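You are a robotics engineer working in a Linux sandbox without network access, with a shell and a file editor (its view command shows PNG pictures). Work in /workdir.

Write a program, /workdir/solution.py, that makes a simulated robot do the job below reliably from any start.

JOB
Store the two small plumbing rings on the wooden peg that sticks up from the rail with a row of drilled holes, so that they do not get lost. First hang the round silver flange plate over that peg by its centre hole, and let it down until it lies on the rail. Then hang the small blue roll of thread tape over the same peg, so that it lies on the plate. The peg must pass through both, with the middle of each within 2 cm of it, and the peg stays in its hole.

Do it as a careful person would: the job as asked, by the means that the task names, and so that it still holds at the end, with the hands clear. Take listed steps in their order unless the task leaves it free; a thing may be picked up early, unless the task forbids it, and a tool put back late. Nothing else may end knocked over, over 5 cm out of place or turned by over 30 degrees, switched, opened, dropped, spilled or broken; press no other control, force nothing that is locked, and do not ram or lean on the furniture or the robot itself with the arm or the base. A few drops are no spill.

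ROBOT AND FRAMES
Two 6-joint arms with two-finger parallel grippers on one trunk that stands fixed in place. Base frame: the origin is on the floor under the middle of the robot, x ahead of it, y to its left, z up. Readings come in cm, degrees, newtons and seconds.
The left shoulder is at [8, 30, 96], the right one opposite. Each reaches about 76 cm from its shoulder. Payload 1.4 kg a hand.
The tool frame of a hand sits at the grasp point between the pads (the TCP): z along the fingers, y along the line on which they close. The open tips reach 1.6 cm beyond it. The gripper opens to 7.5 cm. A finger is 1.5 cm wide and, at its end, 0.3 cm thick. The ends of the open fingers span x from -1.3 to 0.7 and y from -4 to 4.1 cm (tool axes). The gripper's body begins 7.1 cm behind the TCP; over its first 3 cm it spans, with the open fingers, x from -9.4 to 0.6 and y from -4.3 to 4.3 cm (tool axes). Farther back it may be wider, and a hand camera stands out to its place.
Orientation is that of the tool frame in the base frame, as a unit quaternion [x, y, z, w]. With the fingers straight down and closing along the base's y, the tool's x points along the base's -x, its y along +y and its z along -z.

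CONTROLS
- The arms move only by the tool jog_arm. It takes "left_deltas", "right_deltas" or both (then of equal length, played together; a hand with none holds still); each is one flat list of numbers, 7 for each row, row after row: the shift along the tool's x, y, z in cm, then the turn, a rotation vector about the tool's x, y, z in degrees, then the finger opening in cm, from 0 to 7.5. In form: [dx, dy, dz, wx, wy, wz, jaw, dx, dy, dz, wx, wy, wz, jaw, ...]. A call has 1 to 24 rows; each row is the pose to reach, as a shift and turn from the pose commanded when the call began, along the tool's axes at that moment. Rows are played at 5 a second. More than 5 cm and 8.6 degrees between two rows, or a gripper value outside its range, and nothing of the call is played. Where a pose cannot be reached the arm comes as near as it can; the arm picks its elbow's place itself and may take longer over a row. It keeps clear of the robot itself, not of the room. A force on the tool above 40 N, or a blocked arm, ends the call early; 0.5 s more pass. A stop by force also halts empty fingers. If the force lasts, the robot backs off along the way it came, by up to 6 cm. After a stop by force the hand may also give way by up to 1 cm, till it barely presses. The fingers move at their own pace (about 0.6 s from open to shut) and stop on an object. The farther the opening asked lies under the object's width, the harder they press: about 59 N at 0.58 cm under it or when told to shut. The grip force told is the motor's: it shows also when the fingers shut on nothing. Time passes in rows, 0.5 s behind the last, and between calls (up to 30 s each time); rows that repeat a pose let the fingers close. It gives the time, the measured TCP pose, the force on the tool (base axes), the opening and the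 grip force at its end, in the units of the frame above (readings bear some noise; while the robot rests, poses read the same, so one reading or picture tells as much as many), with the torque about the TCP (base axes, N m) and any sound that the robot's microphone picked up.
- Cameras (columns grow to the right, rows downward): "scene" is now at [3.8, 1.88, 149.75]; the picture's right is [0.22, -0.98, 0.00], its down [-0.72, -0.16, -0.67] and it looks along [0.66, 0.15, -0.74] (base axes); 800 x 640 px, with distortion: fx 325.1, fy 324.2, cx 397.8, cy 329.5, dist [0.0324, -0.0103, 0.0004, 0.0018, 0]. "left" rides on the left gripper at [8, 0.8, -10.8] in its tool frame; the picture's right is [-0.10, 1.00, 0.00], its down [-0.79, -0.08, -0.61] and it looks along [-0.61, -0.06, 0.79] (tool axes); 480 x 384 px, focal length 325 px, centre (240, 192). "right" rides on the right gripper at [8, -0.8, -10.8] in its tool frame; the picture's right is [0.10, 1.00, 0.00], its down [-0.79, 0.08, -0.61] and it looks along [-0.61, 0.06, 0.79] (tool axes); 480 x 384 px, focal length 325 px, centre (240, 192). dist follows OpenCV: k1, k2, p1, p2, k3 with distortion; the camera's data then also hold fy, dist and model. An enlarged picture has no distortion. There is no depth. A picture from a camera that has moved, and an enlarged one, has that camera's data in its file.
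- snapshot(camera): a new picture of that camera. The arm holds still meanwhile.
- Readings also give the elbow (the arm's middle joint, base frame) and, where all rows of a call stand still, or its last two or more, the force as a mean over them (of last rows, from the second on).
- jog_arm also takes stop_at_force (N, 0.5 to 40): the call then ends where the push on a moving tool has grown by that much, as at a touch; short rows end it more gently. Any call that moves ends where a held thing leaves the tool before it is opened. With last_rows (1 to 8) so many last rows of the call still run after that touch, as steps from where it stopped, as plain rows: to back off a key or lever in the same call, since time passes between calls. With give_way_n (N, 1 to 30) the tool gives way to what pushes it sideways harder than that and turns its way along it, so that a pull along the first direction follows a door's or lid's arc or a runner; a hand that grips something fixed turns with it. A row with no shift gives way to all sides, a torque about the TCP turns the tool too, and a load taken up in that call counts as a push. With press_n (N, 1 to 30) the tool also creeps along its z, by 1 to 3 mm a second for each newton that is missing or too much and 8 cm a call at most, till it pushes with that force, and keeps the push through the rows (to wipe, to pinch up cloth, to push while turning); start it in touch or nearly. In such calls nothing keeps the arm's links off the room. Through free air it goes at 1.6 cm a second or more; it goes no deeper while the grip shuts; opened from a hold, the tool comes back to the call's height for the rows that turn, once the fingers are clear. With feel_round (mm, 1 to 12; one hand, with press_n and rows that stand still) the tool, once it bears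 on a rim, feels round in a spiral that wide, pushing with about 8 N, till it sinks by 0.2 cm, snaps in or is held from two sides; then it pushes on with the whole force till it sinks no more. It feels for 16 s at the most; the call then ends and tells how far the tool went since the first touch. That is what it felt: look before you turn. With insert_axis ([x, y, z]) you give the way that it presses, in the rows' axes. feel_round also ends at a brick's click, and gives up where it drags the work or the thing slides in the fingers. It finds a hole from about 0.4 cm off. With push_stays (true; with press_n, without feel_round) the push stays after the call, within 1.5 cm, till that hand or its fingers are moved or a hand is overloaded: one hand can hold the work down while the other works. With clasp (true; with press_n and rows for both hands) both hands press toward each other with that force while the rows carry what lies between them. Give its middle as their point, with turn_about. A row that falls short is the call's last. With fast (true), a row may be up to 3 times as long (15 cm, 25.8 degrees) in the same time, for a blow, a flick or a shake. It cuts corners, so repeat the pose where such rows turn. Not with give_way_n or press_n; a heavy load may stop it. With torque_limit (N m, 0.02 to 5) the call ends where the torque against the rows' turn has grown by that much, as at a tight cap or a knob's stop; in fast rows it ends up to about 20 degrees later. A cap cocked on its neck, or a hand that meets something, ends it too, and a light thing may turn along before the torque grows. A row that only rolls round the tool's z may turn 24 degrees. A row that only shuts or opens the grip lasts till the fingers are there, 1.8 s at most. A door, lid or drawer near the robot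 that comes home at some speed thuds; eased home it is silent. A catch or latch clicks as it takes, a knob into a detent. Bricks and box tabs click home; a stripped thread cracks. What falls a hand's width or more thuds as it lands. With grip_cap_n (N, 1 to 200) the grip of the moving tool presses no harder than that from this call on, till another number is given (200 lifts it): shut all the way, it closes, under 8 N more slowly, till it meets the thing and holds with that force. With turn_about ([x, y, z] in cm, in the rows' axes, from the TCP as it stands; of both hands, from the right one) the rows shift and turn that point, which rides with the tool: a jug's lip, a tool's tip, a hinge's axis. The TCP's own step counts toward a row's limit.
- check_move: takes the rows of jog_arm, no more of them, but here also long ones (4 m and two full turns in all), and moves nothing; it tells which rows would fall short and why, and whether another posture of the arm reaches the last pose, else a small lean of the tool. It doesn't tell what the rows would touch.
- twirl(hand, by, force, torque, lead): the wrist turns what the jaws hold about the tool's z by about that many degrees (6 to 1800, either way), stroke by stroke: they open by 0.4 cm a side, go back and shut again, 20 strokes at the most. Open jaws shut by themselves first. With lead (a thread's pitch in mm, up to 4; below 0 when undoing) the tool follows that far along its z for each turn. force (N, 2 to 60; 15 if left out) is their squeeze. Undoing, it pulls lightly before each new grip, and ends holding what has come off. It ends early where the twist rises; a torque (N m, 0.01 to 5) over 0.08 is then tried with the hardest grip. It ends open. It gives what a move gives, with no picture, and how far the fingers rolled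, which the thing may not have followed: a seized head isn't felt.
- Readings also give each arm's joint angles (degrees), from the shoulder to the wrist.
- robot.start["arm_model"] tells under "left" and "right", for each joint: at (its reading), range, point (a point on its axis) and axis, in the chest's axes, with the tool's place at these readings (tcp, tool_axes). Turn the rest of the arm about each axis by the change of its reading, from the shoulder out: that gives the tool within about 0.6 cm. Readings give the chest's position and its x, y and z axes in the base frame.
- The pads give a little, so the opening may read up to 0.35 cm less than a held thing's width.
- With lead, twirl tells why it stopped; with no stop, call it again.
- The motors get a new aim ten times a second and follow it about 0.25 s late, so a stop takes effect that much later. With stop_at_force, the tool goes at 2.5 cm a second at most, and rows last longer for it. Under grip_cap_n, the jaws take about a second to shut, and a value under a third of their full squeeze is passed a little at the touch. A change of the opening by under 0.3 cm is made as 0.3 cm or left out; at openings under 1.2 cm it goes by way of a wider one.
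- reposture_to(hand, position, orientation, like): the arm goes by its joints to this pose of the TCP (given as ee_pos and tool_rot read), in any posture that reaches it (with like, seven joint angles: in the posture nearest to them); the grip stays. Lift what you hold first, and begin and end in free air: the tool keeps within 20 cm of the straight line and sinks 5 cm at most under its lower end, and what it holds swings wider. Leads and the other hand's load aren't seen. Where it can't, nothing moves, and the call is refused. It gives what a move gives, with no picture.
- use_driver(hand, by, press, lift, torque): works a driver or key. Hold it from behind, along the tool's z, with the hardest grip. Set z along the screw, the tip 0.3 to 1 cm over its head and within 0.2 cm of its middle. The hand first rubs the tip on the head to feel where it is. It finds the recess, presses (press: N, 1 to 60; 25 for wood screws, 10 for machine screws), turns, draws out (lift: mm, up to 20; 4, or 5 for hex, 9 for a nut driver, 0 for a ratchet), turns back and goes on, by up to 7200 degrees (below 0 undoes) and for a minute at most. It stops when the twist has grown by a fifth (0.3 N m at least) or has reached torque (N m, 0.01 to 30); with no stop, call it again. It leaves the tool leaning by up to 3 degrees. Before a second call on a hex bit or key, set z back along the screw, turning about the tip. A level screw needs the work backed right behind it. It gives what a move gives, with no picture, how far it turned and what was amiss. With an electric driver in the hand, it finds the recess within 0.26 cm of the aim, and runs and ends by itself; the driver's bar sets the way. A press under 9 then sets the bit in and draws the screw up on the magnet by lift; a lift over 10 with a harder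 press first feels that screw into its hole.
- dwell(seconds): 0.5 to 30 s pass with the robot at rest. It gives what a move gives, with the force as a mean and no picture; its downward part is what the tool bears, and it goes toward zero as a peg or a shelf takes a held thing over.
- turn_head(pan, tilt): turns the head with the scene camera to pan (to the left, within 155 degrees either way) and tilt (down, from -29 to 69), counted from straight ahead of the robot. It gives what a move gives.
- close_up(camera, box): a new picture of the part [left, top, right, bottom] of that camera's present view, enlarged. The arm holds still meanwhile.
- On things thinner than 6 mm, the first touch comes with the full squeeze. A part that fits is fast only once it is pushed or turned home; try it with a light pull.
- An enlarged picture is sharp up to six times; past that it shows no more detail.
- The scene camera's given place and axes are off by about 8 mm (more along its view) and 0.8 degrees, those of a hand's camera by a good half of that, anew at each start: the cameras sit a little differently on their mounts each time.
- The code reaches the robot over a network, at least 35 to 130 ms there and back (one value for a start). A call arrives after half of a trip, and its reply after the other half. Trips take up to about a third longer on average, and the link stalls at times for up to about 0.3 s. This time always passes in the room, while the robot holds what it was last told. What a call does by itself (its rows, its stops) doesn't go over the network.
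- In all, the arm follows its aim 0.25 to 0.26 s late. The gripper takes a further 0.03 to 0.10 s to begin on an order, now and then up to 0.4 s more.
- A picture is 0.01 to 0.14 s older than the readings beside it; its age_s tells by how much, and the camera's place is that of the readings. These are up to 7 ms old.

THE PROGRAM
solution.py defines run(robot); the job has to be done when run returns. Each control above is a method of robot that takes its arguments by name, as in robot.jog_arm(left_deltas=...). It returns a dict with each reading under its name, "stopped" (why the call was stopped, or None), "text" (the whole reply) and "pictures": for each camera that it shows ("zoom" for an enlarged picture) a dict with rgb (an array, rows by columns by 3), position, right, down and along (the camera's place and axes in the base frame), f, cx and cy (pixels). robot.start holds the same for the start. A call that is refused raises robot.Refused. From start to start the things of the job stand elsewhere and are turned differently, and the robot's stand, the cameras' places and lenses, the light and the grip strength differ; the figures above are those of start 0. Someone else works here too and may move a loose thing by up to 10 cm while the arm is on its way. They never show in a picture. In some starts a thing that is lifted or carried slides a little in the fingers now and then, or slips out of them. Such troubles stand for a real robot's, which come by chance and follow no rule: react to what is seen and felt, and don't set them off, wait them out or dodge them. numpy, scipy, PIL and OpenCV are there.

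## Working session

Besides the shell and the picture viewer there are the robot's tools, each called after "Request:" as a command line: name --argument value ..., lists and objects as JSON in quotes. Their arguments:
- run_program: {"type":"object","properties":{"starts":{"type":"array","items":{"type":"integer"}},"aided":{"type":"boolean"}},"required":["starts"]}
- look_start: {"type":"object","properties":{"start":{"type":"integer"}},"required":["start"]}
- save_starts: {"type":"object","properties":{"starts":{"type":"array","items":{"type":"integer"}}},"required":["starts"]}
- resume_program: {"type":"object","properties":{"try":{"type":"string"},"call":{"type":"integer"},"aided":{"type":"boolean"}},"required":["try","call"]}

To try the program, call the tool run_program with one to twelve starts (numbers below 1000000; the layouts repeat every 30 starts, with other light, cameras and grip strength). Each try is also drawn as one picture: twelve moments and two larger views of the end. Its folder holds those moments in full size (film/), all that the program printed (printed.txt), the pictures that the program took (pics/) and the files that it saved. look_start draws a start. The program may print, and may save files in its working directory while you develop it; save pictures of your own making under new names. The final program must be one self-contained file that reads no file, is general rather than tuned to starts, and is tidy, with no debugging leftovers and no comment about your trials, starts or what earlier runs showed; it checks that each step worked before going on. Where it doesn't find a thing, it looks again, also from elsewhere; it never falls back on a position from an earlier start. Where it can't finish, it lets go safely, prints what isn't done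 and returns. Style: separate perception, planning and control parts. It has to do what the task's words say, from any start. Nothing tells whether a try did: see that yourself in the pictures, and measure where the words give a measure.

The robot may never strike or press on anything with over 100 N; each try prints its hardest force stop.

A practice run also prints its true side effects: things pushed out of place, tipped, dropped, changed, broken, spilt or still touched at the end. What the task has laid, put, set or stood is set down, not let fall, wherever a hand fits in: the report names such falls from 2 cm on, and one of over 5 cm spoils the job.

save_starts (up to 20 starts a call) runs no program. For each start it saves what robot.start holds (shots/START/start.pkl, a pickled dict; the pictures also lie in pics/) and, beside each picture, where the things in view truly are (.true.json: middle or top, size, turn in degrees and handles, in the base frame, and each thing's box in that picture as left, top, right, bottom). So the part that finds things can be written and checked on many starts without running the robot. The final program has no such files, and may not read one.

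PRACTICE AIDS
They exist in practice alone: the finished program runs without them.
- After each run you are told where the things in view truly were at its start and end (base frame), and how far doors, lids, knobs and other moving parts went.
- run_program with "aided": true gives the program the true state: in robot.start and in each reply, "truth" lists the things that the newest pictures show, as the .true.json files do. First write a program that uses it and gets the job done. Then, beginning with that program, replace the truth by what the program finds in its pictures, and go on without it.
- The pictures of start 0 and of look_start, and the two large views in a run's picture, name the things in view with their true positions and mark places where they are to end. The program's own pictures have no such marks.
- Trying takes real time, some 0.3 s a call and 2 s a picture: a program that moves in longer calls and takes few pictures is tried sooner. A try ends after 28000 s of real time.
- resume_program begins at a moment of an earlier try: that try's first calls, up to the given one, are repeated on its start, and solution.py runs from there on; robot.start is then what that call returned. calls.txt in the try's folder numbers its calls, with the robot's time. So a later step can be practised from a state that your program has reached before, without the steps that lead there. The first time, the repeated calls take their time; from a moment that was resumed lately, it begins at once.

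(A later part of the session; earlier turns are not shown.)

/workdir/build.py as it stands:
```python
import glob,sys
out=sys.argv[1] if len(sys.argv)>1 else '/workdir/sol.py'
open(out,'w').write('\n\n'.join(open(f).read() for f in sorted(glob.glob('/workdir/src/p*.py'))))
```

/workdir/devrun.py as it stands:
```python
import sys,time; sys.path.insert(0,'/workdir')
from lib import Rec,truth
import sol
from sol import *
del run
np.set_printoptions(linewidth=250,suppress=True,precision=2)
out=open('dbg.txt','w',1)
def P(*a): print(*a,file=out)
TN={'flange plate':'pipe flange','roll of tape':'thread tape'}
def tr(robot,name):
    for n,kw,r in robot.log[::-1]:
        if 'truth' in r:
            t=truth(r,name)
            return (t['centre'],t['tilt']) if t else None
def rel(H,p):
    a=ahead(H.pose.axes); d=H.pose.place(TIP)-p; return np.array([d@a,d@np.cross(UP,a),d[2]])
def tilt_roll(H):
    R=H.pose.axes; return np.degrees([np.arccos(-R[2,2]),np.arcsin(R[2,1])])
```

```bash
cd /workdir && for f in exp_grip.py exp_lift.py exp_carry.py exp_edge.py; do echo "=== $f"; cut -c1-190 $f | head -50; done; for r in 023_start34 024_start34 025_start34 026_start35 027_start35 028_start0 029_start34 030_start31 031_start31; do echo $r $(cat runs/$r/solution.py | tr '\n' ' '); done
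```

```text
=== exp_grip.py
from devjob import *
import json,os
def run(robot,N,draw_params):
    robot=Rec(robot); res=open('res.jsonl','w',1)
    rng=np.random.default_rng(int(abs(robot.start['left_ee_pos'][0]*1e4+robot.start['right_ee_pos'][1]*1e2)))
    j=J(robot); j.V=False
    def keep():
        for n,kw,r in robot.log[:-30]: r.pop('pictures',None)
    try:
        j.survey(); home=None; k=0; errs=0; axes=None; edge=tr(robot,'pipe flange')[0][0]-5
        while k<N and errs<4:
            keep()
            try:
                L=j.layout; q=draw_params(rng)
                if axes is None:
                    j.use(j.nearest_hand(PLATE)); H=j.hand
                    axes=j.straddle(LIGHT_GRIP); a=ahead(axes); home=L.rings[PLATE].origin+0.7*a
                else:
                    lying=j.see_lying(PLATE,1.0,1.5)
                    H.nudge(tips_at(lying.place(1.6*UP),axes),pace=1)
                    H.nudge(tips_at(lying.place(.1*UP),axes),pace=.6)
                    j.see_lying(PLATE,.5,1.2)
                lying=L.rings[PLATE]
                if tr(robot,'pipe flange')[0][0]<edge+2: P('EDGE'); break
                if (home-lying.origin)@a>1.5:
                    H.nudge(tips_at(lying.place(-.5*UP)-1.5*a,axes)); H.grip(6.2,5); H.grip(4.6,5); H.grip(7.5)
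                    L.rings[PLATE]=lying.shifted(.7*a); H.nudge(H.pose.shifted(2.5*UP),pace=1); P('push',j.tt()); errs+=.2; continue
                c0=H.command
                def step(d,pace=.6): return H._follow([H.command.shifted(d)],pace)
                H.nudge(tips_at(lying.place(.2*UP)+q['fa']*a,axes)); c0=H.command
                if q['first']: H.grip(PLATE.width+.45); H.grip(5.,q['first'])
                step(-q['press']*(UP+.3*a))
                for n in range(3):
                    r=rel(H,lying.origin); e=r[0]-q['fa']
                    if abs(e)<.15: break
                    step(-1.2*e*a)
                if not q['first']: H.grip(PLATE.width+.45)
                z0=H.read_pose.origin[2]; F=np.array(H.reading('wrist_force'))
                H.grip(5.,q['cap'])
                o=dict(q,hand=H.name,head=heading_of(axes[:,2]),tr=tilt_roll(H).tolist(),op=H.reading('opening'),gf=H.reading('gripper_force'),dz=H.read_pose.origin[2]-z0,F=F[2],Fa=F@a,n=n,r
                closed=j.holds(PLATE); j.held=H.pose.inverse()@lying
                ok=H._follow([c0,c0.shifted(2.5*UP)],q['pace'])
                o['lift']=bool(closed and j.holds(PLATE)); o['carry']=False
                if o['lift']:
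                    o['gf2']=H.reading('gripper_force'); back=flat(home-lying.origin)
                    p=H.pose.shifted(.5*UP); side=np.array([0,4.,0])*(1 if H.name=='right' else -1)
                    H.travel(p.shifted(side),p.shifted(back),pace=1.2)
                    o['carry']=bool(j.holds(PLATE))
                    if o['carry']:
                        for _ in range(3):
=== exp_lift.py
import sys; sys.path.insert(0,'/workdir')
import numpy as np
from lib import truth
from scipy.spatial.transform import Rotation as Rot
def lift(robot,ways,jaw=4.5,force=None,hold=0):
    M=Rot.from_quat(robot.start['left_tool_rot']).as_matrix()
    def go(rows,**k):
        r=robot.jog_arm(left_deltas=[float(x) for x in np.ravel(rows)],**k)
        t=truth(r,'pipe flange')
        print(r['time'],r['left_ee_pos'],r['left_opening'],r['left_gripper_force'],t and (t['centre'],t['tilt']),(r['stopped'] or '')[:40])
    if force: go([[0,0,0,0,0,0,jaw]]*3,grip_cap_n=force)
    for w in ways:
        d=M.T@np.array(w,float); n=int(np.ceil(np.linalg.norm(d)/0.5))
        go([np.r_[d*(k+1)/n,0,0,0,jaw] for k in range(max(n,1))] if n else [[0,0,0,0,0,0,jaw]]*20)
def deep(robot,down,force,ways):
    M=Rot.from_quat(robot.start['left_tool_rot']).as_matrix()
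    def go(w,jaw,**k):
        d=M.T@np.array(w,float); n=max(int(np.ceil(np.linalg.norm(d)/(0.5 if np.linalg.norm(d)<6 else 1.5))),3)
        r=robot.jog_arm(left_deltas=[float(x) for k_ in range(n) for x in np.r_[d*(k_+1)/n,0,0,0,jaw]],**k)
        t=truth(r,'pipe flange')
        print(r['time'],r['left_ee_pos'],r['left_opening'],r['left_gripper_force'],t and (t['centre'],t['tilt']),(r['stopped'] or '')[:40])
    go((-2,0,-down),7.5); go((2,0,0),7.5); go((0,0,0),6.5); go((0,0,0),4.5,grip_cap_n=force)
    for w in ways: go(w,4.5)
=== exp_carry.py
import sys; sys.path.insert(0,'/workdir')
from devrun import *
def run(robot):
    robot=Rec(robot)
    try: go(robot)
    finally: robot.save()
def go(robot):
    j=Job(robot); H=j.hand; H.calibrate(); j.survey()
    for ring in (ROLL,ROLL,PLATE,PLATE,PLATE,PLATE):
        o=''
        try:
            for k in range(6):
                try: ok=j.seize(ring)
                except Setback: o+='moved '; j.survey(); continue
                if ok: break
                o+='x '
            else: P(ring.name[:6],o); continue
            o+=f"op{H.reading('opening')} {H.reading('gripper_force')}N tilt{tilt_roll(H)[0]:.0f} "
            h0=j.held; a=H.command; c=j.layout.rings[ring].origin
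            for pace in (.4,1.2,2.0):
                t0=H.reply['time']
                H._follow([a.shifted([0,0,1.5]),a.shifted([1.5,2,1.5]),a.shifted([1.5,-3,1.5]),a.shifted([0,0,4 if ring is ROLL else 1.5]),a],pace)
                if not j.holds(ring): o+=f"LOST pace {pace} after {H.reply['time']-t0:.1f} {H.reply['stopped']}"; break
                j.see_held(H.look()); d=h0.step_to(j.held); o+=f"[{np.linalg.norm(d[:3]):.2f} {np.linalg.norm(d[3:5]):.0f} {H.reading('opening')}] "
            else:
                for k in range(2): H.nudge(holding_at(c,H.pose.axes,j.held))
            j.release()
            t=tr(robot,TN[ring.name])
        except Setback as e:
            o+=str(e)
            if j.ring: j.release()
            j.survey()
        P(ring.name[:6],o)
=== exp_edge.py
from devjob import *
import json
def hook(j,axes=None):
    H=j.hand; L=j.layout
    if axes is None:
        p=L.rings[PLATE].origin
        axes=pointing_at(H,p,max(36,least_tilt(H,p))).axes
    H.grip(0,15)
    j.go(tips_at(L.rings[PLATE].origin+4.5*UP-1.5*ahead(axes),axes))
    lying=j.see_lying(PLATE,1.5,2)
    for height,play in((2.4,.35),(1.3,.25)):
        for _ in range(3):
            H.nudge(tips_at(lying.place(height*UP),axes)); lying=j.see_lying(PLATE,.5,1.2)
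            miss=lying.local(H.pose.place(TIP))-height*UP
            if np.linalg.norm(flat(miss))<play: break
    H.nudge(tips_at(lying.place(-.7*UP)-.2*ahead(axes),axes)); lying=j.see_lying(PLATE,.5,1.2)
    if 0: P(' hook',rel(H,lying.origin),j.st(),j.tt())
def drag(j,goal):
    H=j.hand; L=j.layout
    for k in range(7):
        t=np.array(tr(j.R,'pipe flange')[0]); d=flat(goal-t)
        if abs(d[0])<.11 and abs(d[1])<1: break
        if d[0]<-3: d[0]+=.5
        H._follow([H.command.shifted(d)],.5)
        L.rings[PLATE]=Pose(np.r_[H.pose.place(TIP)[:2],L.rings[PLATE].origin[2]])
        lying=j.see_lying(PLATE,.7,1.2)
        if 0: P('  drag',d[:2],tr(j.R,'pipe flange'),rel(H,lying.origin),H.reading('wrist_force'))
    H._follow([H.read_pose.shifted([0.2,0,0])],.4); a=tr(j.R,'pipe flange')[0]; p=H.pose
    H._follow([H.command.shifted([0.3,0,3.5])],.4); j.see_lying(PLATE,.7,1.2); P(' out',t,a,tr(j.R,'pipe flange'),H.pose.origin-p.origin)
def chord(j,edge,force,depth=1.2):
    H=j.hand; L=j.layout; axes=tool_axes(0,43); d=tr(j.R,'pipe flange')[0][0]-edge
    H.grip(7.5); X=np.array([1.,0,0])
    lying=L.rings[PLATE]
    H.travel(tips_at(lying.origin+3*UP-(d+2.5)*X,axes),pace=1.5); lying=j.see_lying(PLATE,1,1.5)
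    rs=[]
    for h,b in((-depth,d+2),(-depth,d+1.5),(-depth,d+.1)):
        H.nudge(tips_at(lying.origin+h*UP-b*X,axes)); lying=j.see_lying(PLATE,.5,1.2); rs.append(rel(H,lying.origin)[::2])
    r=rel(H,lying.origin); F=H.reading('wrist_force')
    H.grip(6.5); H.grip(3.2,force); op=H.reading('opening'); gf=H.reading('gripper_force')
    j.held=H.pose.inverse()@lying
    H._follow([H.read_pose,H.read_pose.shifted(3.5*UP),H.read_pose.shifted(3.5*UP+4*X)],.4)
    ok=H.reading('opening')>op-.3 and op>3.5
    P('CHORD d %.1f'%d,force,*rs,F,op,gf,'->',ok,j.st(),j.tt())
    if ok:
        p=H.pose; H.travel(p.shifted([2,3,2]),p.shifted([0,-3,0]),p,pace=1.5); H.look()
        P('   carried',j.st(),j.tt())
        H.nudge(holding_at(lying.origin+4*X+.8*UP,H.pose.axes,j.held)); L.rings[PLATE]=Pose(lying.origin+4*X)
    H.grip(7.5); H.nudge(H.pose.shifted(3.5*UP))
def run(robot):
    robot=Rec(robot); j=J(robot); j.V=False
023_start34 import sys; sys.path.insert(0,'/workdir') from devjob import __pycache__ build.py cache dbg.txt dev.py devfit.py devjob.py devrun.py e1.py e2.py e3.py e4.py e5.py ed.py exp_carry.py exp_edge.py exp_grip.py exp_lift.py full_dev.py good_v1.py lib.py list.py m1.py mont.py pics rep.sh replay.py rows.pkl rows39.npy runs sheet.py shots sol.py solution.py src src_ctx6 src_pedestal start0 stub.py t1.py t10.py t11.py t12.py t13.py t14.py t15.py t16.py t17.py t18.py t19.py t2.py t20.py t21.py t22.py t23.py t24.py t25.py t26.py t27.py t28.py t29.py t3.py t30.py t31.py t4.py t40.py t41.py t42.py t43.py t44.py t45.py t46.py t47.py t48.py t49.py t5.py t50.py t6.py t7.py t8.py t9.py def run(robot): drive(robot)
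024_start34 import sys; sys.path.insert(0,'/workdir') import exp_grip def run(robot): exp_grip.run(robot,40,exp_grip.wide)
025_start34 import sys; sys.path.insert(0,'/workdir') import exp_grip def run(robot): exp_grip.run(robot,36,exp_grip.wide)
026_start35 import sys; sys.path.insert(0,'/workdir') from exp_edge import run
027_start35 import sys; sys.path.insert(0,'/workdir') from exp_edge import run
028_start0 import sys; sys.path.insert(0,'/workdir') from devjob import __pycache__ build.py cache dbg.txt dev.py devfit.py devjob.py devrun.py e1.py e2.py e3.py e4.py e5.py ed.py exp_carry.py exp_edge.py exp_grip.py exp_lift.py full_dev.py good_v1.py lib.py list.py m1.py mont.py pics rep.sh replay.py rows.pkl rows39.npy runs sheet.py shots sol.py solution.py src src_ctx6 src_pedestal start0 stub.py t1.py t10.py t11.py t12.py t13.py t14.py t15.py t16.py t17.py t18.py t19.py t2.py t20.py t21.py t22.py t23.py t24.py t25.py t26.py t27.py t28.py t29.py t3.py t30.py t31.py t4.py t40.py t41.py t42.py t43.py t44.py t45.py t46.py t47.py t48.py t49.py t5.py t50.py t6.py t7.py t8.py t9.py def run(robot): drive(robot)
029_start34 import sys; sys.path.insert(0,'/workdir') from devjob import __pycache__ build.py cache dbg.txt dev.py devfit.py devjob.py devrun.py e1.py e2.py e3.py e4.py e5.py ed.py exp_carry.py exp_edge.py exp_grip.py exp_lift.py full_dev.py good_v1.py lib.py list.py m1.py mont.py pics rep.sh replay.py rows.pkl rows39.npy runs sheet.py shots sol.py solution.py src src_ctx6 src_pedestal start0 stub.py t1.py t10.py t11.py t12.py t13.py t14.py t15.py t16.py t17.py t18.py t19.py t2.py t20.py t21.py t22.py t23.py t24.py t25.py t26.py t27.py t28.py t29.py t3.py t30.py t31.py t4.py t40.py t41.py t42.py t43.py t44.py t45.py t46.py t47.py t48.py t49.py t5.py t50.py t6.py t7.py t8.py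 t9.py def run(robot): drive(robot)
030_start31 import sys; sys.path.insert(0,'/workdir') from devjob import __pycache__ build.py cache dbg.txt dev.py devfit.py devjob.py devrun.py e1.py e2.py e3.py e4.py e5.py ed.py exp_carry.py exp_edge.py exp_grip.py exp_lift.py full_dev.py good_v1.py lib.py list.py m1.py mont.py pics rep.sh replay.py rows.pkl rows39.npy runs sheet.py shots sol.py solution.py src src_ctx6 src_pedestal start0 stub.py t1.py t10.py t11.py t12.py t13.py t14.py t15.py t16.py t17.py t18.py t19.py t2.py t20.py t21.py t22.py t23.py t24.py t25.py t26.py t27.py t28.py t29.py t3.py t30.py t31.py t4.py t40.py t41.py t42.py t43.py t44.py t45.py t46.py t47.py t48.py t49.py t5.py t50.py t6.py t7.py t8.py t9.py def run(robot): drive(robot)
031_start31 import sys; sys.path.insert(0,'/workdir') from devjob import __pycache__ build.py cache dbg.txt dev.py devfit.py devjob.py devrun.py e1.py e2.py e3.py e4.py e5.py ed.py exp_carry.py exp_edge.py exp_grip.py exp_lift.py full_dev.py good_v1.py lib.py list.py m1.py mont.py pics rep.sh replay.py rows.pkl rows39.npy runs sheet.py shots sol.py solution.py src src_ctx6 src_pedestal start0 stub.py t1.py t10.py t11.py t12.py t13.py t14.py t15.py t16.py t17.py t18.py t19.py t2.py t20.py t21.py t22.py t23.py t24.py t25.py t26.py t27.py t28.py t29.py t3.py t30.py t31.py t4.py t40.py t41.py t42.py t43.py t44.py t45.py t46.py t47.py t48.py t49.py t5.py t50.py t6.py t7.py t8.py t9.py def run(robot): drive(robot)
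```

```bash
cd /workdir && for r in 016_start32 021_start42 022_start41; do echo "== $r"; cut -c1-170 runs/$r/dbg.txt | head -36; done; cat devjob.py stub.py; cat lib.py | head -60
```

```text
== 016_start32
TRIAL 5 0 0
  down 0.69 [0.17 0.07 0.22] 0.1 [46.38 -0.15] 6.59 0.0 [0.2, -0.9, 3.4] ([57.6, -2.7, 90.5], 0)
  shut 0.7 [0.3  0.02 0.24] 0.3 [47.3 -0.2] 6.0 5.6 [-3.9, 1.7, 0.0] ([57.9, -2.8, 90.5], 0)
  up   0.65 [0.13 0.08 0.26] 0.8 [45.73 -0.12] 6.0 5.4 [-4.1, 2.2, -1.7] ([57.5, -2.6, 91.6], 0)
   [(6, 6.0, 6.1), (7, 6.0, 5.1), (8, 6.0, 5.3), (10, 5.99, 8.7), (12, 5.99, 9.0), (15, 4.77, 0.1)]
TRIAL 5 0 -0.3
  down 0.66 [ 0.05 -0.09  0.22] 0.2 [47.08  0.02] 6.57 0.1 [-0.3, 0.2, 1.7] ([57.9, -2.6, 90.5], 0)
  shut 0.65 [ 0.56 -0.03  0.86] 0.5 [48.81 -0.06] 4.48 0.2 [-4.0, 1.9, -1.4] ([58.1, -2.8, 90.5], 0)
  up   0.18 [0.64 0.58 0.88] 3.2 [48.04 -0.02] 0.0 37.7 [-4.0, 2.2, -2.0] ([58.1, -2.7, 90.5], 0)
   []
TRIAL 5 0 -0.6
  down 0.67 [0.12 0.09 0.21] 0.1 [47.55  0.  ] 6.59 0.8 [5.3, -3.0, 3.1] ([58.1, -2.7, 90.5], 0)
  shut 0.69 [0.18 0.   0.19] 0.2 [47.66 -0.01] 6.02 6.4 [4.3, -2.5, 2.8] ([58.1, -2.7, 90.5], 0)
  up   0.68 [0.06 0.   0.24] 0.3 [45.08  0.05] 6.0 6.5 [-3.8, 1.9, -2.4] ([57.4, -2.3, 91.3], 0)
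   [(6, 6.0, 6.7), (7, 6.0, 6.6), (8, 6.0, 6.4), (10, 6.0, 6.3), (12, 3.31, 0.0)]
TRIAL 5 0.3 -0.3
  down 0.67 [0.14 0.04 0.2 ] 0.3 [46.87  0.02] 6.59 1.7 [4.0, -3.6, 3.4] ([57.4, -2.4, 90.5], 0)
  shut 0.69 [ 0.2  -0.    0.19] 0.2 [47.14 -0.01] 6.02 6.7 [2.3, -1.2, 2.7] ([57.5, -2.4, 90.5], 0)
  up   0.68 [-0.16  0.05  0.29] 0.3 [45.05  0.03] 6.0 6.6 [-3.0, 1.1, -2.2] ([56.9, -1.9, 91.2], 1)
   [(6, 6.0, 6.5), (7, 6.0, 6.4), (8, 6.0, 6.0), (10, 6.0, 6.1), (12, 4.5, 0.0)]
TRIAL 7 0 -0.3
  down 0.7 [0.17 0.01 0.2 ] 0.2 [46.59 -0.03] 6.59 0.1 [3.6, -1.7, 1.2] ([57.1, -2.1, 90.5], 0)
  shut 0.7 [0.11 0.   0.62] 0.3 [47.46  0.11] 5.7 5.8 [1.5, -0.2, 1.0] ([57.2, -2.2, 90.5], 0)
  up   0.72 [ 0.12 -0.01  1.02] 0.3 [47.3   0.12] 3.19 0.0 [1.6, -0.6, -0.1] ([57.2, -2.2, 90.5], 0)
   []
TRIAL 7 0 -0.6
  down 0.67 [ 0.03 -0.08  0.22] 0.3 [47.7   0.21] 6.59 0.1 [1.8, -1.7, 2.1] ([57.2, -2.2, 90.5], 0)
  shut 0.67 [0.16 0.01 0.19] 0.4 [47.71  0.17] 6.02 6.6 [-2.9, 1.0, 1.3] ([57.2, -2.2, 90.5], 0)
  up   0.66 [-0.06  0.05  0.26] 0.9 [45.    0.13] 6.02 7.0 [-4.1, 2.1, -1.7] ([56.5, -1.8, 91.5], 1)
   [(8, 6.02, 6.6), (10, 6.02, 6.0), (12, 4.83, 0.1)]
TRIAL 5 0 -1
  down 0.66 [0.11 0.07 0.21] 0.2 [48.16 -0.02] 6.59 0.3 [5.2, -2.9, 2.0] ([56.6, -1.7, 90.5], 0)
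  shut 0.66 [ 0.01 -0.03  0.24] 0.1 [48.05 -0.  ] 6.0 6.2 [4.0, -2.2, 1.4] ([56.6, -1.7, 90.5], 0)
  up   0.76 [ 0.08 -0.    0.27] 0.1 [44.4   0.04] 5.99 5.8 [-0.3, 0.3, -2.1] ([55.5, -1.0, 90.5], 0)
   [(6, 5.99, 4.2), (7, 5.99, 5.4), (8, 5.99, 4.7), (10, 5.97, 8.6), (12, 5.97, 9.2), (15, 2.96, 0.0)]
TRIAL 7 0.3 -0.6
== 021_start42
TRIAL 5 1.5 1.0
  shut 0.62 [-0.27  0.04  0.26] 0.2 [51.85 -0.04] 6.03 6.0 [-5.1, 2.1, 0.4] ([61.3, -5.7, 90.5], 0)
  up   0.65 [-0.25  0.13  0.34] 2.2 [49.05  0.04] 6.01 4.1 [-3.6, 2.0, -2.2] ([61.4, -5.6, 92.6], 2)
   [(10, 4.12, 0.1)]
TRIAL 5 3 1.7
lost
TRIAL 12 3 1.7
lost
TRIAL 25 3 1.7
lost
TRIAL 7 3 2.5
lost
TRIAL 12 1.5 1
lost
TRIAL 200 3 1.7
lost
TRIAL 7 3 1.2
lost
== 022_start41
TRIAL 5 1.5 1.0
  shut 0.74 [0.01 0.02 0.19] 0.2 [38.36  0.07] 6.05 5.1 [0.6, -0.9, 4.3] ([55.0, 0.0, 90.5], 0)
  up   0.76 [-0.03  0.02  0.28] 0.4 [35.22  0.01] 6.02 3.9 [-7.1, 2.6, -2.0] ([55.2, 0.0, 92.3], 0)
   [(10, 3.04, 0.0)]
TRIAL 5 3 1.7
  shut 0.75 [-0.03  0.    0.21] 0.4 [42.54  0.23] 6.05 2.9 [0.5, 0.1, 6.1] ([55.2, -0.1, 90.5], 0)
  up   0.68 [0.24 0.01 0.98] 0.2 [38.39  0.11] 3.43 0.1 [10.4, -5.4, 2.5] ([55.0, 0.0, 90.5], 0)
   []
TRIAL 12 3 1.7
  shut 0.69 [-0.13  0.01  0.22] 0.2 [42.14  0.25] 6.02 7.9 [1.7, -0.8, 7.6] ([55.0, -0.1, 90.5], 0)
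  up   0.75 [-0.06 -0.01  0.24] 0.3 [37.23  0.06] 5.98 8.0 [-6.4, 3.6, -1.7] ([55.3, -0.2, 92.7], 0)
   [(15, 3.6, 0.0)]
TRIAL 25 3 1.7
  shut 0.69 [-0.17  0.01  0.23] 0.4 [42.53 -0.02] 5.95 22.0 [2.2, -1.5, 4.3] ([55.5, -0.2, 90.5], 0)
  up   0.71 [0.11 0.   1.06] 0.1 [41.99  0.01] 2.59 0.1 [-5.5, 5.2, -1.7] ([55.5, -0.2, 90.5], 0)
   []
TRIAL 7 3 2.5
  shut 0.71 [0.02 0.   0.21] 0.1 [43.88  0.23] 5.98 6.0 [3.8, -3.0, 4.5] ([55.4, -0.3, 90.5], 0)
  up   0.74 [ 0.01 -0.01  0.29] 0.4 [37.28  0.09] 5.98 4.3 [-7.2, 4.1, -1.6] ([55.5, -0.4, 93.0], 1)
   [(10, 3.67, 0.1)]
TRIAL 12 1.5 1
  shut 0.72 [-0.09  0.02  0.23] 0.4 [40.3   0.07] 5.98 9.5 [-1.7, -0.2, 3.1] ([55.7, 0.0, 90.5], 0)
  up   0.75 [-0.08 -0.    0.28] 0.6 [37.56 -0.06] 5.98 8.0 [-7.0, 3.7, -2.2] ([55.8, -0.1, 92.5], 0)
   [(15, 2.97, 0.0)]
TRIAL 200 3 1.7
  shut 0.7 [ 0.08 -0.21  0.45] 0.2 [43.49 -0.26] 0.0 38.7 [0.2, -0.5, 0.9] ([56.5, -0.3, 90.5], 0)
   []
TRIAL 7 3 1.2
  shut 0.73 [-0.19  0.01  0.22] 0.4 [41.51  0.23] 6.02 6.2 [4.3, -3.4, 5.1] ([58.7, -0.2, 90.5], 0)
  up   0.75 [-0.08  0.02  0.22] 2.1 [36.74  0.11] 6.02 6.1 [6.0, -4.3, -0.8] ([58.4, 0.0, 92.2], 2)
   [(10, 3.04, 0.0)]
from devrun import *
import traceback
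class J(Job):
    def __init__(s,robot): Job.__init__(s,robot); s.R=robot; s.V=True; s.e0=tr(robot,'pipe flange'); s.e0=s.e0 and s.e0[0][0]-7.6
    def st(s): H=s.hand; return f"{H.name[0]} t{H.reply['time']:.0f} tr{tilt_roll(H).round(0)} op{H.reading('opening')} {H.reading('gripper_force')}N el{H.reading('joint angles')[3]:.0f}"
    def tt(s): 
        o=[]
        for n in TN.values():
            t=tr(s.R,n); o.append(f"{t[0]}{t[1] or ''}" if t else '-')
        return ' '.join(o)
    def survey(s):
        s.R.tag='survey'; Job.survey(s); L=s.layout; P('survey',[(p.origin.round(1),round(p.lean),round(float(L.inset(p.origin)),1)) for p in L.rings.values()],'FLIPPED' if PLATE.shape is not FLANGE else '',len(s.stored),s.tt())
    def come_down(s,ring,*a):
        s.R.tag='down'; n=len(s.R.log)
        try: return Job.come_down(s,ring,*a)
        finally: P(' down',ring.name[:4],(len(s.R.log)-n)//2,rel(s.hand,s.layout.rings[ring].origin),s.st())
    def press_down(s):
        try: return Job.press_down(s)
        finally: P(' press',rel(s.hand,s.layout.rings[PLATE].origin),s.hand.reading('wrist_force'))
    def pull(s,shift,axes):
        s.R.tag='tow'
        try: return Job.pull(s,shift,axes)
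        finally: s.V and P('  pull',shift[:2],rel(s.hand,s.layout.rings[PLATE].origin),s.hand.reading('wrist_force'),tr(s.R,'pipe flange'))
    def see_inset(s,*a):
        i=Job.see_inset(s,*a); t=tr(s.R,'pipe flange'); P('   inset %.2f'%i,'true',t and s.e0 and round(t[0][0]-s.e0,1),'head %.1f'%heading_of(s.layout.inward)); return i
    def see_lying(s,ring,*a,**k):
        v=Job.see_lying(s,ring,*a,**k)
        if s.V and s.R.tag=='pinch': P('  pinch',rel(s.hand,s.layout.rings[ring].origin),s.hand.reading('wrist_force'))
        return v
    def pinch_plate(s):
        s.R.tag='pinch'; Job.pinch_plate(s); P('pinched',rel(s.hand,s.hand.pose.place(s.held.origin)),s.st(),s.tt())
    def release(s):
        H=s.hand; P(' release',s.ring.name[:4],'room %.2f'%s.room_below(s.layout.seat(s.ring).origin[2]),'lag',H.lag,'lean %.0f'%((H.pose@s.held).lean),s.tt()); Job.release(s)
    def grasp(s,ring):
        Job.grasp(s,ring); P('grasped',rel(s.hand,s.hand.pose.place(s.held.origin)),s.st(),s.tt())
    def put_down(s,p):
        s.R.tag='put'; Job.put_down(s,p); P('put',p.round(1),s.st(),s.tt())
    def see_over_peg(s,*a):
        s.R.tag='hang'
        o=Job.see_over_peg(s,*a); t=tr(s.R,TN[s.ring.name]); g=tr(s.R,'joining peg')
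        if s.V: P('  both',o,'true',t and g and np.array(t[0])-g[0]+[0,0,.3-s.ring.shape.height/2],t and t[1],'lean %.0f'%((s.hand.pose@s.held).lean),s.st())
        return o
    def inspect(s,*a):
        s.R.tag='inspect'; Job.inspect(s,*a); 
        if s.stored: P('inspect',len(s.stored),s.tt())
def drive(robot,cls=J,rounds=6):
    robot=Rec(robot)
    try:
        j=cls(robot)
        for k in range(rounds):
            try: j.work(); break
            except Setback as e:
                P('SETBACK',e,j.st(),j.tt()); j.let_go()
        j.park(); P('END',j.st(),j.tt())
    finally: robot.save()
def resume(robot,run,call,rounds=6):
    import pickle
    log=pickle.load(open(f'/workdir/runs/{run}/log.pkl','rb'))
    now=robot.start; robot=Rec(robot); robot.start=log[0][2]
    try:
        j=J(robot)
        for H in (j.left,j.right): H.reply=now; H.command=H.read_pose
        for k in range(rounds):
            try: j.work(); break
            except Setback as e:
                P('SETBACK',e,j.st(),j.tt()); j.let_go()
        j.park(); P('END',j.st(),j.tt())
    finally: robot.save()
import sys; sys.path.insert(0,'/workdir')
from devjob import *
def run(robot): drive(robot)
import numpy as np, pickle
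from scipy.spatial.transform import Rotation as Rot
from scipy.optimize import least_squares
BASE=np.array([6.,30.])
def tool_rot(az,tilt,roll=0):
    a,t=np.radians([az,tilt])
    z=np.array([np.sin(t)*np.cos(a),np.sin(t)*np.sin(a),-np.cos(t)])
    y=np.array([-np.sin(a),np.cos(a),0])
    return np.column_stack([np.cross(y,z),y,z])@Rot.from_euler('z',roll,degrees=True).as_matrix()
def azim(p): return np.degrees(np.arctan2(p[1]-BASE[1],p[0]-BASE[0]))
class Kin:
    def __init__(s,start,hand='left'):
        m=start['arm_model'][hand]; s.at=np.array(m['at']); s.pt=np.array(m['point'])+start['chest position']; s.ax=np.array(m['axis'])
        s.tcp=np.array(m['tcp'])+start['chest position']; s.R=np.array(m['tool_axes']).T; s.rng=np.array(m['range'])
    def fk(s,q):
        p=s.tcp.copy(); R=s.R.copy()
        for i in range(6,-1,-1):
            if i==2: continue
            r=Rot.from_rotvec(s.ax[i]/np.linalg.norm(s.ax[i])*np.radians(q[i]-s.at[i])).as_matrix()
            p=s.pt[i]+r@(p-s.pt[i]); R=r@R
        return p,R
    def ik(s,p,R,q0=None):
        idx=[0,1,3,4,5,6]
        def f(x):
            q=np.zeros(7); q[idx]=x; pp,RR=s.fk(q)
            return np.r_[pp-p,Rot.from_matrix(RR@R.T).as_rotvec()*20]
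        q0=s.at if q0 is None else q0
        lo=s.rng[idx,0].copy(); lo[2]=14
        r=least_squares(f,np.array(q0)[idx],bounds=(lo,s.rng[idx,1]))
        q=np.zeros(7); q[idx]=r.x
        return q,np.linalg.norm(r.fun)
def px(p,X):
    d=np.array(X)-p['position']; z=d@p['along']
    return np.array([p['cx']+p['f']*(d@p['right'])/z, p['cy']+p['f']*(d@p['down'])/z])
class Arm:
    def __init__(s,robot,hand='left'):
        s.robot=robot; s.hand=hand; s.r=robot.start; s.jaw=7.5; s.log=[]
        s.cp,s.cR=s.p.copy(),s.R.copy()
    @property
    def p(s): return np.array(s.r[s.hand+'_ee_pos'])
    @property
    def R(s): return Rot.from_quat(s.r[s.hand+'_tool_rot']).as_matrix()
    def cmd(s,p,R=None,jaw=None,step=3.,hold=0,**kw):
        R=s.cR if R is None else R
        jaw=s.jaw if jaw is None else jaw
        d=s.cR.T@(np.array(p)-s.cp); w=np.degrees(Rot.from_matrix(s.cR.T@R).as_rotvec())
        n=max(1,int(np.ceil(max(np.linalg.norm(d)/step,np.linalg.norm(w)/6))))
        rows=[np.r_[d*k/n,w*k/n,jaw] for k in range(1,n+1)]
        rows+=[rows[-1]]*hold
        s.r=s.robot.jog_arm(**{s.hand+'_deltas':[float(v) for v in np.concatenate(rows)]},**kw)
        s.cp,s.cR,s.jaw=np.array(p,float),R,jaw
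        s.show()
        return s.r
    def show(s):
        r=s.r;h=s.hand
        print('t',r['time'],'cmd',s.cp.round(2),'err',(s.p-s.cp).round(2),'rot',np.degrees(Rot.from_matrix(s.cR.T@s.R).as_rotvec()).round(1),'F',r[h+'_wrist_force'],'T',r[h+'_ft_torque'],'jaw',r[h+'_opening'],r[h+'_gripper_force'],'q',r[h+'_joint angles'],r['stopped'] or '')
    def go(s,p,R=None,**kw):
        R=s.R if R is None else R
        return s.cmd(s.cp+np.array(p)-s.p,R@s.R.T@s.cR,**kw)
def truth(r,n):
```

```bash
cd /workdir && python build.py && cmp sol.py good_v1.py; cp stub.py solution.py; cat devrun.py rep.sh; sed -n 60,90p lib.py; nproc
```

```text
import sys,time; sys.path.insert(0,'/workdir')
from lib import Rec,truth
import sol
from sol import *
del run
np.set_printoptions(linewidth=250,suppress=True,precision=2)
out=open('dbg.txt','w',1)
def P(*a): print(*a,file=out)
TN={'flange plate':'pipe flange','roll of tape':'thread tape'}
def tr(robot,name):
    for n,kw,r in robot.log[::-1]:
        if 'truth' in r:
            t=truth(r,name)
            return (t['centre'],t['tilt']) if t else None
def rel(H,p):
    a=ahead(H.pose.axes); d=H.pose.place(TIP)-p; return np.array([d@a,d@np.cross(UP,a),d[2]])
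def tilt_roll(H):
    R=H.pose.axes; return np.degrees([np.arccos(-R[2,2]),np.arcsin(R[2,1])])
for d in runs/$1_start*; do echo "== $d"; grep -v "  pull\|  pinch\|  both\|   inset\|^ down\|^ press" $d/dbg.txt | sed 's/array//g' | cut -c1-170 | head -${2:-16}; done
def truth(r,n):
    for t in r['truth']:
        if t['name']==n: return t
def zoom_at(robot,cam,pic,X,w):
    u,v=px(pic,X); H,W=pic['rgb'].shape[:2]
    u=np.clip(u,w,W-w); v=np.clip(v,.8*w,H-.8*w)
    return robot.close_up(camera=cam,box=[float(u-w),float(v-w*.8),float(u+w),float(v+w*.8)])
NAMES=['pipe flange','thread tape','joining peg','dowelled rail']
class Rec:
    """Wraps the robot: keeps every reply."""
    def __init__(s,robot):
        s._r=robot; s.start=robot.start; s.Refused=robot.Refused; s.log=[('start',{},s._strip(robot.start))]; s.tag=''
    def _strip(s,r):
        d={k:v for k,v in r.items() if k not in('text',)}
        if 'truth' in d: d['truth']=[t for t in d['truth'] if t['name'] in NAMES]
        return d
    def __getattr__(s,n):
        f=getattr(s._r,n)
        def g(**kw):
            r=f(**kw); s.log.append((n,dict(kw,tag=s.tag),s._strip(r))); return r
        return g
    def save(s): pickle.dump(s.log,open('log.pkl','wb'))
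2
```

Request:
run_program --starts '[108,106,92]' --aided true

```text
start 108: the program ran to its end; ended at 450 s after 225 calls; force stops 0; side effects: flange tipped; picture: runs/048_start108/film.png
truly, at the start (base frame, cm): pipe flange middle [60.0, -5.0, 90.5], turned 0.0 degrees; fitter's bench top top [98.0, -5.0, 90.0], turned 90.0 degrees; thread tape middle [58.7, 5.6, 90.7], turned 44.0 degrees; shelf pin middle [60.0, -30.0, 90.8], turned 178.0 degrees; sanding disc middle [60.5, 22.0, 90.1], turned 0.0 degrees; wood glue bottle middle [63.0, 37.0, 98.4], turned 60.0 degrees; shelf pin middle [64.3, -22.4, 90.8], turned -163.0 degrees; hardware tray middle [66.0, -35.0, 91.5], turned 90.0 degrees; cup hinge middle [67.5, -27.3, 91.1], turned -177.0 degrees; cup hinge middle [67.4, -35.4, 91.1], turned -171.0 degrees; shelf pin middle [68.3, -22.5, 90.8], turned -171.0 degrees; shelf pin middle [71.7, -22.4, 90.8], turned -165.0 degrees; joining peg middle [70.0, 13.5, 93.7], turned 0.0 degrees; dowelled rail middle [70.0, 11.0, 91.7], turned 90.0 degrees; digital level button middle [77.5, 49.8, 95.0], slid to -0.0 (shut 0.0, open 0.4)
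truly, at the end (base frame, cm): fitter's bench top top [98.0, -5.0, 90.0], turned 90.0 degrees; thread tape middle [58.7, 5.6, 90.7], turned 44.0 degrees; sanding disc middle [57.8, 22.1, 90.1], turned -18.0 degrees; shelf pin middle [60.0, -30.0, 90.8], turned 178.0 degrees; wood glue bottle middle [63.0, 37.0, 98.4], turned 60.0 degrees; cabinet knob middle [62.3, -42.0, 91.7], turned 65.0 degrees; shelf pin middle [64.3, -22.4, 90.8], turned -163.0 degrees; hardware tray middle [66.0, -35.0, 91.5], turned 90.0 degrees; cabinet knob middle [61.7, -46.8, 91.7], turned 70.0 degrees; cup hinge middle [67.5, -27.3, 91.1], turned -177.0 degrees; cup hinge middle [67.4, -35.4, 91.1], turned -171.0 degrees; shelf pin middle [68.3, -22.5, 90.8], turned -171.0 degrees; cabinet knob middle [66.8, -42.4, 91.7], turned 93.0 degrees; sanding disc middle [63.0, 51.0, 90.1], turned 0.0 degrees; cabinet knob middle [66.4, -47.1, 91.7], turned 84.0 degrees; shelf pin middle [71.7, -22.4, 90.8], turned -165.0 degrees
truly, parts that move: digital level button slides from 0 (shut) to 4 (open) mm: -0 at the start, -0 to -0 on the way, -0 at the end; hinge stile screw slides from 0 (shut) to 14 (open) mm: 0 at the start, 0 to 0 on the way, 0 at the end

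start 106: the program ran to its end; ended at 400 s after 194 calls; force stops 0; side effects: none; picture: runs/048_start106/film.png
truly, at the start (base frame, cm): pipe flange middle [55.0, -5.0, 90.5], turned 0.0 degrees; fitter's bench top top [93.0, -5.0, 90.0], turned 90.0 degrees; thread tape middle [56.2, 7.5, 90.7], turned -115.0 degrees; shelf pin middle [55.0, -30.0, 90.8], turned 178.0 degrees; sanding disc middle [55.5, 22.0, 90.1], turned 0.0 degrees; wood glue bottle middle [58.0, 37.0, 98.4], turned 60.0 degrees; shelf pin middle [59.3, -22.4, 90.8], turned -163.0 degrees; hardware tray middle [61.0, -35.0, 91.5], turned 90.0 degrees; cup hinge middle [62.5, -27.3, 91.1], turned -177.0 degrees; cup hinge middle [62.4, -35.4, 91.1], turned -171.0 degrees; shelf pin middle [63.3, -22.5, 90.8], turned -171.0 degrees; sanding disc middle [58.0, 51.0, 90.1], turned 0.0 degrees; shelf pin middle [66.7, -22.4, 90.8], turned -165.0 degrees; joining peg middle [65.0, 13.5, 93.7], turned 0.0 degrees; dowelled rail middle [65.0, 11.0, 91.7], turned 90.0 degrees; digital level button middle [72.5, 49.8, 95.0], slid to -0.0 (shut 0.0, open 0.4)
truly, at the end (base frame, cm): pipe flange middle [59.4, 8.1, 91.7], turned -71.0 degrees; fitter's bench top top [93.0, -5.0, 90.0], turned 90.0 degrees; thread tape middle [56.1, 7.5, 90.7], turned -115.0 degrees; shelf pin middle [55.0, -30.0, 90.8], turned 178.0 degrees; wood glue bottle middle [58.0, 37.0, 98.4], turned 60.0 degrees; sanding disc middle [55.5, 22.0, 90.1], turned 0.0 degrees; shelf pin middle [59.3, -22.4, 90.8], turned -163.0 degrees; hardware tray middle [61.0, -35.0, 91.5], turned 90.0 degrees; cup hinge middle [62.5, -27.3, 91.1], turned -177.0 degrees; cup hinge middle [62.4, -35.4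, 91.1], turned -171.0 degrees; shelf pin middle [63.3, -22.5, 90.8], turned -171.0 degrees; shelf pin middle [66.7, -22.4, 90.8], turned -165.0 degrees; sanding disc middle [58.0, 51.0, 90.1], turned 0.0 degrees; joining peg middle [65.0, 13.5, 93.7], turned 0.0 degrees; dowelled rail middle [65.0, 11.0, 91.7], turned 90.0 degrees; filled rail middle [82.0, 25.0, 90.9], turned 86.0 degrees
truly, parts that move: digital level button slides from 0 (shut) to 4 (open) mm: -0 at the start, -0 to -0 on the way, -0 at the end; hinge stile screw slides from 0 (shut) to 14 (open) mm: 0 at the start, 0 to 0 on the way, 0 at the end; drill chuck turns from 0 (shut) to 360 (open) degrees: 0 at the start, 0 to 0 on the way, 0 at the end

start 92: the program ran to its end; ended at 139 s after 96 calls; force stops 0; side effects: none; picture: runs/048_start92/film.png
truly, at the start (base frame, cm): pipe flange middle [60.0, 5.0, 90.5], turned 0.0 degrees; fitter's bench top top [98.0, 5.0, 90.0], turned 90.0 degrees; thread tape middle [57.7, 20.9, 90.7], turned 95.0 degrees; sanding disc middle [60.5, 32.0, 90.1], turned 0.0 degrees; cabinet knob middle [62.3, -32.0, 91.7], turned 65.0 degrees; cabinet knob middle [61.7, -36.8, 91.7], turned 70.0 degrees; hardware tray middle [66.0, -25.0, 91.5], turned 90.0 degrees; cabinet knob middle [66.8, -32.4, 91.7], turned 93.0 degrees; cabinet knob middle [66.4, -37.1, 91.7], turned 84.0 degrees; cup hinge middle [67.4, -25.4, 91.1], turned -171.0 degrees; wood glue bottle middle [63.0, 47.0, 98.4], turned 60.0 degrees; shelf pin middle [64.3, -12.4, 90.8], turned -163.0 degrees; joining peg middle [70.0, 23.5, 93.7], turned 0.0 degrees; cabinet knob middle [70.8, -32.3, 91.7], turned 95.0 degrees; cup hinge middle [67.5, -17.3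, 91.1], turned -177.0 degrees; dowelled rail middle [70.0, 21.0, 91.7], turned 90.0 degrees
truly, at the end (base frame, cm): pipe flange middle [70.1, 23.4, 93.8], turned -3.0 degrees; fitter's bench top top [98.0, 5.0, 90.0], turned 90.0 degrees; thread tape middle [70.0, 23.6, 95.0], turned 99.0 degrees; sanding disc middle [60.5, 32.0, 90.1], turned 0.0 degrees; cabinet knob middle [62.3, -32.0, 91.7], turned 65.0 degrees; cabinet knob middle [61.7, -36.8, 91.7], turned 70.0 degrees; hardware tray middle [66.0, -25.0, 91.5], turned 90.0 degrees; cabinet knob middle [66.8, -32.4, 91.7], turned 93.0 degrees; cabinet knob middle [66.4, -37.1, 91.7], turned 84.0 degrees; joining peg middle [70.0, 23.5, 93.7], turned 0.0 degrees; cup hinge middle [67.4, -25.4, 91.1], turned -171.0 degrees; dowelled rail middle [70.0, 21.0, 91.7], turned 90.0 degrees; shelf pin middle [64.3, -12.4, 90.8], turned -163.0 degrees; cabinet knob middle [70.8, -32.3, 91.7], turned 95.0 degrees; cup hinge middle [67.5, -17.3, 91.1], turned -177.0 degrees; cabinet knob middle [71.2, -36.8, 91.7], turned 110.0 degrees
truly, parts that move: hinge stile screw slides from 0 (shut) to 14 (open) mm: 0 at the start, 0 to 0 on the way, 0 at the end
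```

```bash
cd /workdir && for s in 108 106; do echo == $s; sed 's/array//g' runs/048_start$s/dbg.txt | cut -c1-175 | head -75; done
```

```text
== 108
survey [(([59.3, -5.4, 91.4]), 0, 7.1), (([58.5,  5.2, 91. ]), 0, 6.2)]  0 [60.0, -5.0, 90.5] [58.7, 5.6, 90.7]
 down flan 9 [-2.14  0.01  1.49] l t62 tr[51. -0.] op0.0 4.1N el31
SETBACK the fingers do not get to the flange plate l t62 tr[51. -0.] op0.0 4.1N el31 [62.6, -10.5, 90.5] [58.7, 5.6, 90.7]
survey [(([ 61.9, -10.8,  91.4]), 0, 9.8), (([58.5,  5.2, 91.1]), 0, 6.3)]  0 [62.6, -10.4, 90.5] [58.7, 5.6, 90.7]
 down flan 5 [-0.24  0.05  0.62] r t105 tr[40.  0.] op0.0 8.7N el42
 press [0.02 0.03 0.18] [5.1, 1.2, 3.0]
  pull [-6.7   7.92] [-0.03  0.29  0.28] [0.6, -0.7, 1.9] ([57.7, -3.1, 90.5], 0)
  pull [-1.34  0.74] [-0.03  0.29  0.28] [-0.3, -2.6, 0.5] ([56.6, -2.3, 90.5], 0)
 down flan 3 [ 3.83 -0.06  2.13] l t140 tr[45. -0.] op3.1 0.1N el42
 press [3.73 0.01 0.21] [3.0, -2.1, 6.4]
  pull [-1.5   0.56] [3.69 0.04 0.23] [8.7, -5.2, 3.8] ([56.7, -1.6, 90.5], 0)
   inset 4.52 true 4.3 head 0.5
  pull [-2.57  0.96] [2.94 0.12 0.23] [7.0, -4.4, 2.9] ([55.3, -0.7, 90.5], 0)
   inset 3.08 true 2.9 head 0.5
  pull [-0.6   0.23] [2.93 0.12 0.23] [5.4, -3.5, 2.4] ([54.8, -0.5, 90.5], 0)
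   inset 2.47 true 2.4 head 1.0
  pull [-0.6   0.23] [2.92 0.12 0.22] [6.6, -3.1, 2.6] ([54.2, -0.2, 90.5], 0)
   inset 1.79 true 1.8 head 1.0
  pull [-0.6   0.23] [2.92 0.12 0.22] [5.7, -3.2, 1.8] ([53.7, 0.0, 90.5], 0)
   inset 1.30 true 1.3 head 1.0
  pull [-0.43  0.16] [2.93 0.12 0.22] [5.7, -3.0, 2.3] ([53.2, 0.1, 90.5], 0)
   inset 0.79 true 0.8 head 1.0
   inset 0.79 true 0.8 head 1.0
  pinch [-2.86 -0.63  2.08] [1.5, -1.1, 1.3]
  pinch [-2.66  0.02  1.31] [-0.2, -0.4, 0.7]
  pinch [-2.97  0.31 -1.5 ] [-2.8, 2.7, 0.1]
  pinch [-2.67 -0.07 -1.38] [2.1, -1.1, 0.6]
  pinch [-1.26 -0.01 -1.27] [-6.8, 4.6, 0.1]
pinched [-1.26 -0.03 -1.35] l t185 tr[43. -0.] op6.01 18.5N el54 [58.3, 0.1, 93.4]1 [58.7, 5.6, 90.7]
  both [-6.54  2.18  2.4 ] true [-6.2   2.1   3.07] 10 lean 20 l t189 tr[61.  2.] op6.01 18.7N el80
SETBACK the flange plate sits askew in the fingers l t189 tr[61.  2.] op6.01 18.7N el80 [63.8, 15.6, 96.9]10 [58.7, 5.6, 90.7]
 release flan room -3.47 lag [-0.12  0.01 -0.99] lean 1 [62.5, 15.7, 92.7]12 [58.7, 5.6, 90.7]
put [62.9 15.3 92.1] l t199 tr[42.  1.] op7.5 0.0N el28 [62.4, 15.8, 90.6]3 [58.7, 5.6, 90.7]
survey [(([62.3, 15.4, 91.1]), 0, 9.8), (([58.6,  5.1, 91. ]), 0, 6.2)]  0 [62.4, 15.8, 90.6]3 [58.7, 5.6, 90.7]
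 down flan 4 [-0.28 -0.1   0.96] l t227 tr[35.  0.] op0.0 9.4N el52
 press [-0.2  -0.11  0.25] [5.4, -1.7, 3.5]
  pull [-7.15  0.2 ] [-0.16 -0.01  0.2 ] [4.3, -1.5, 3.6] ([56.5, 15.8, 90.6], 3)
 down flan 4 [3.64 0.14 0.59] l t249 tr[35. -0.] op3.01 0.1N el60
 press [3.7  0.11 0.11] [6.0, -2.3, 4.6]
  pull [-1.92  0.02] [3.02 0.37 0.13] [8.1, -2.2, 2.4] ([56.8, 15.7, 90.6], 3)
   inset 4.88 true 4.4 head 5.0
  pull [-2.33  0.02] [2.94 0.09 0.11] [5.5, -1.2, 1.6] ([54.7, 16.1, 90.6], 3)
   inset 2.72 true 2.3 head 6.5
  pull [-0.6   0.01] [ 2.93 -0.02  0.09] [6.1, -1.7, 2.2] ([54.2, 16.3, 90.6], 3)
   inset 2.03 true 1.8 head 4.0
  pull [-0.6   0.01] [ 2.94 -0.05  0.08] [6.0, -0.3, 1.5] ([53.5, 16.3, 90.6], 3)
   inset 1.61 true 1.1 head 6.0
  pull [-0.6   0.01] [ 2.94 -0.02  0.07] [5.7, -1.2, 0.4] ([17.8, 6.0, 5.0], 179)
SETBACK the flange plate is not where it was l t260 tr[36.  0.] op3.01 0.0N el85 [17.8, 6.0, 5.0]179 [58.7, 5.6, 90.7]
survey [(([58.4,  5.2, 91.1]), 0, 6.2)]  0 [17.8, 6.0, 5.0]180 [58.7, 5.6, 90.7]
SETBACK the flange plate is not to be seen l t320 tr[24.  0.] op7.47 0.1N el64 [17.8, 6.0, 5.0]180 [58.7, 5.6, 90.7]
survey [(([58.4,  5.1, 91.1]), 0, 6.2)]  0 [17.8, 6.0, 5.0]180 [58.7, 5.6, 90.7]
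SETBACK the flange plate is not to be seen l t381 tr[24.  0.] op7.47 0.0N el64 [17.8, 6.0, 5.0]180 [58.7, 5.6, 90.7]
survey [(([58.5,  5.1, 91.1]), 0, 6.2)]  0 [17.8, 6.0, 5.0]180 [58.7, 5.6, 90.7]
SETBACK the flange plate is not to be seen l t441 tr[24.  0.] op7.47 0.2N el63 [17.8, 6.0, 5.0]180 [58.7, 5.6, 90.7]
END l t450 tr[25.  0.] op7.47 0.0N el95 [17.8, 6.0, 5.0]180 [58.7, 5.6, 90.7]
== 106
survey [(([55. , -4.9, 89.7]), 0, 7.5), (([56.5,  7.6, 89.5]), 0, 8.9)]  0 [55.0, -5.0, 90.5] [56.2, 7.5, 90.7]
 down flan 4 [-0.42 -0.1   1.06] l t30 tr[39.  0.] op0.0 9.5N el43
 press [-0.06 -0.04  0.19] [5.0, -3.8, 4.2]
  pull [-4.64  0.32] [-0.03 -0.03  0.19] [4.8, -4.3, 2.5] ([52.3, -4.7, 90.5], 0)
  pull [-1.33 -0.09] [-0.09 -0.03  0.19] [-0.4, 0.4, 0.4] ([51.0, -4.5, 90.5], 0)
 down flan 3 [ 3.92 -0.05  1.93] l t52 tr[45. -0.] op2.99 0.0N el42
 press [ 3.97 -0.11  0.22] [3.6, -2.3, 6.1]
  pull [-1.51  0.28] [ 3.98 -0.12  0.16] [6.6, -3.1, 3.1] ([51.3, -5.0, 90.5], 0)
   inset 4.08 true 3.9 head 0.5
  pull [-2.45  0.45] [ 3.15 -0.05  0.18] [7.8, -5.9, 3.1] ([49.9, -5.1, 90.5], 0)
   inset 2.54 true 2.5 head 1.0
  pull [-0.75  0.14] [2.93 0.18 0.19] [5.4, -4.4, 2.0] ([49.3, -5.2, 90.5], 0)
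   inset 1.82 true 1.9 head 2.5
  pull [-0.61  0.11] [2.93 0.18 0.19] [4.7, -2.8, 2.1] ([48.7, -5.1, 90.5], 0)
   inset 1.20 true 1.3 head 2.0
  pull [-0.32  0.06] [2.94 0.18 0.19] [5.5, -3.2, 2.3] ([48.4, -5.0, 90.5], 0)
   inset 0.83 true 1.0 head 1.5
   inset 0.99 true 1.0 head 0.0
  pinch [-3.22 -0.24  1.48] [1.8, -2.6, -0.6]
  pinch [-2.98 -0.03 -0.51] [1.0, -1.8, 0.8]
  pinch [-2.92  0.2  -1.17] [-3.0, 3.6, 0.2]
  pinch [-1.56 -0.1  -1.2 ] [-8.0, 5.9, -0.2]
  pinch [-1.53 -0.12 -1.43] [-6.1, 5.2, -0.4]
pinched [-1.42 -0.06 -1.54] l t98 tr[43. -0.] op5.88 18.7N el33 [55.7, -5.0, 93.8]1 [56.2, 7.5, 90.7]
SETBACK the flange plate is not between the fingers l t102 tr[44.  0.] op4.39 0.0N el74 [59.4, 8.1, 91.7]24 [56.1, 7.5, 90.7]
survey [(([56.4,  7.6, 89.5]), 0, 8.9)]  0 [59.4, 8.1, 91.7]24 [56.1, 7.5, 90.7]
SETBACK the flange plate is not to be seen l t156 tr[24.  0.] op7.51 0.0N el76 [59.4, 8.1, 91.7]24 [56.1, 7.5, 90.7]
survey [(([56.4,  7.5, 89.4]), 0, 8.9)]  0 [59.4, 8.1, 91.7]24 [56.1, 7.5, 90.7]
SETBACK the flange plate is not to be seen l t212 tr[24.  0.] op7.51 0.1N el76 [59.4, 8.1, 91.7]24 [56.1, 7.5, 90.7]
survey [(([56.4,  7.6, 89.4]), 0, 8.9)]  0 [59.4, 8.1, 91.7]24 [56.1, 7.5, 90.7]
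SETBACK the flange plate is not to be seen l t272 tr[24.  0.] op7.51 0.0N el76 [59.4, 8.1, 91.7]24 [56.1, 7.5, 90.7]
survey [(([56.4,  7.6, 89.5]), 0, 8.9)]  0 [59.4, 8.1, 91.7]24 [56.1, 7.5, 90.7]
SETBACK the flange plate is not to be seen l t332 tr[24.  0.] op7.51 0.1N el76 [59.4, 8.1, 91.7]24 [56.1, 7.5, 90.7]
survey [(([56.5,  7.5, 89.4]), 0, 9.0)]  0 [59.4, 8.1, 91.7]24 [56.1, 7.5, 90.7]
SETBACK the flange plate is not to be seen l t392 tr[25.  0.] op7.51 0.1N el76 [59.4, 8.1, 91.7]24 [56.1, 7.5, 90.7]
END l t400 tr[24.  0.] op7.51 0.0N el90 [59.4, 8.1, 91.7]24 [56.1, 7.5, 90.7]
```

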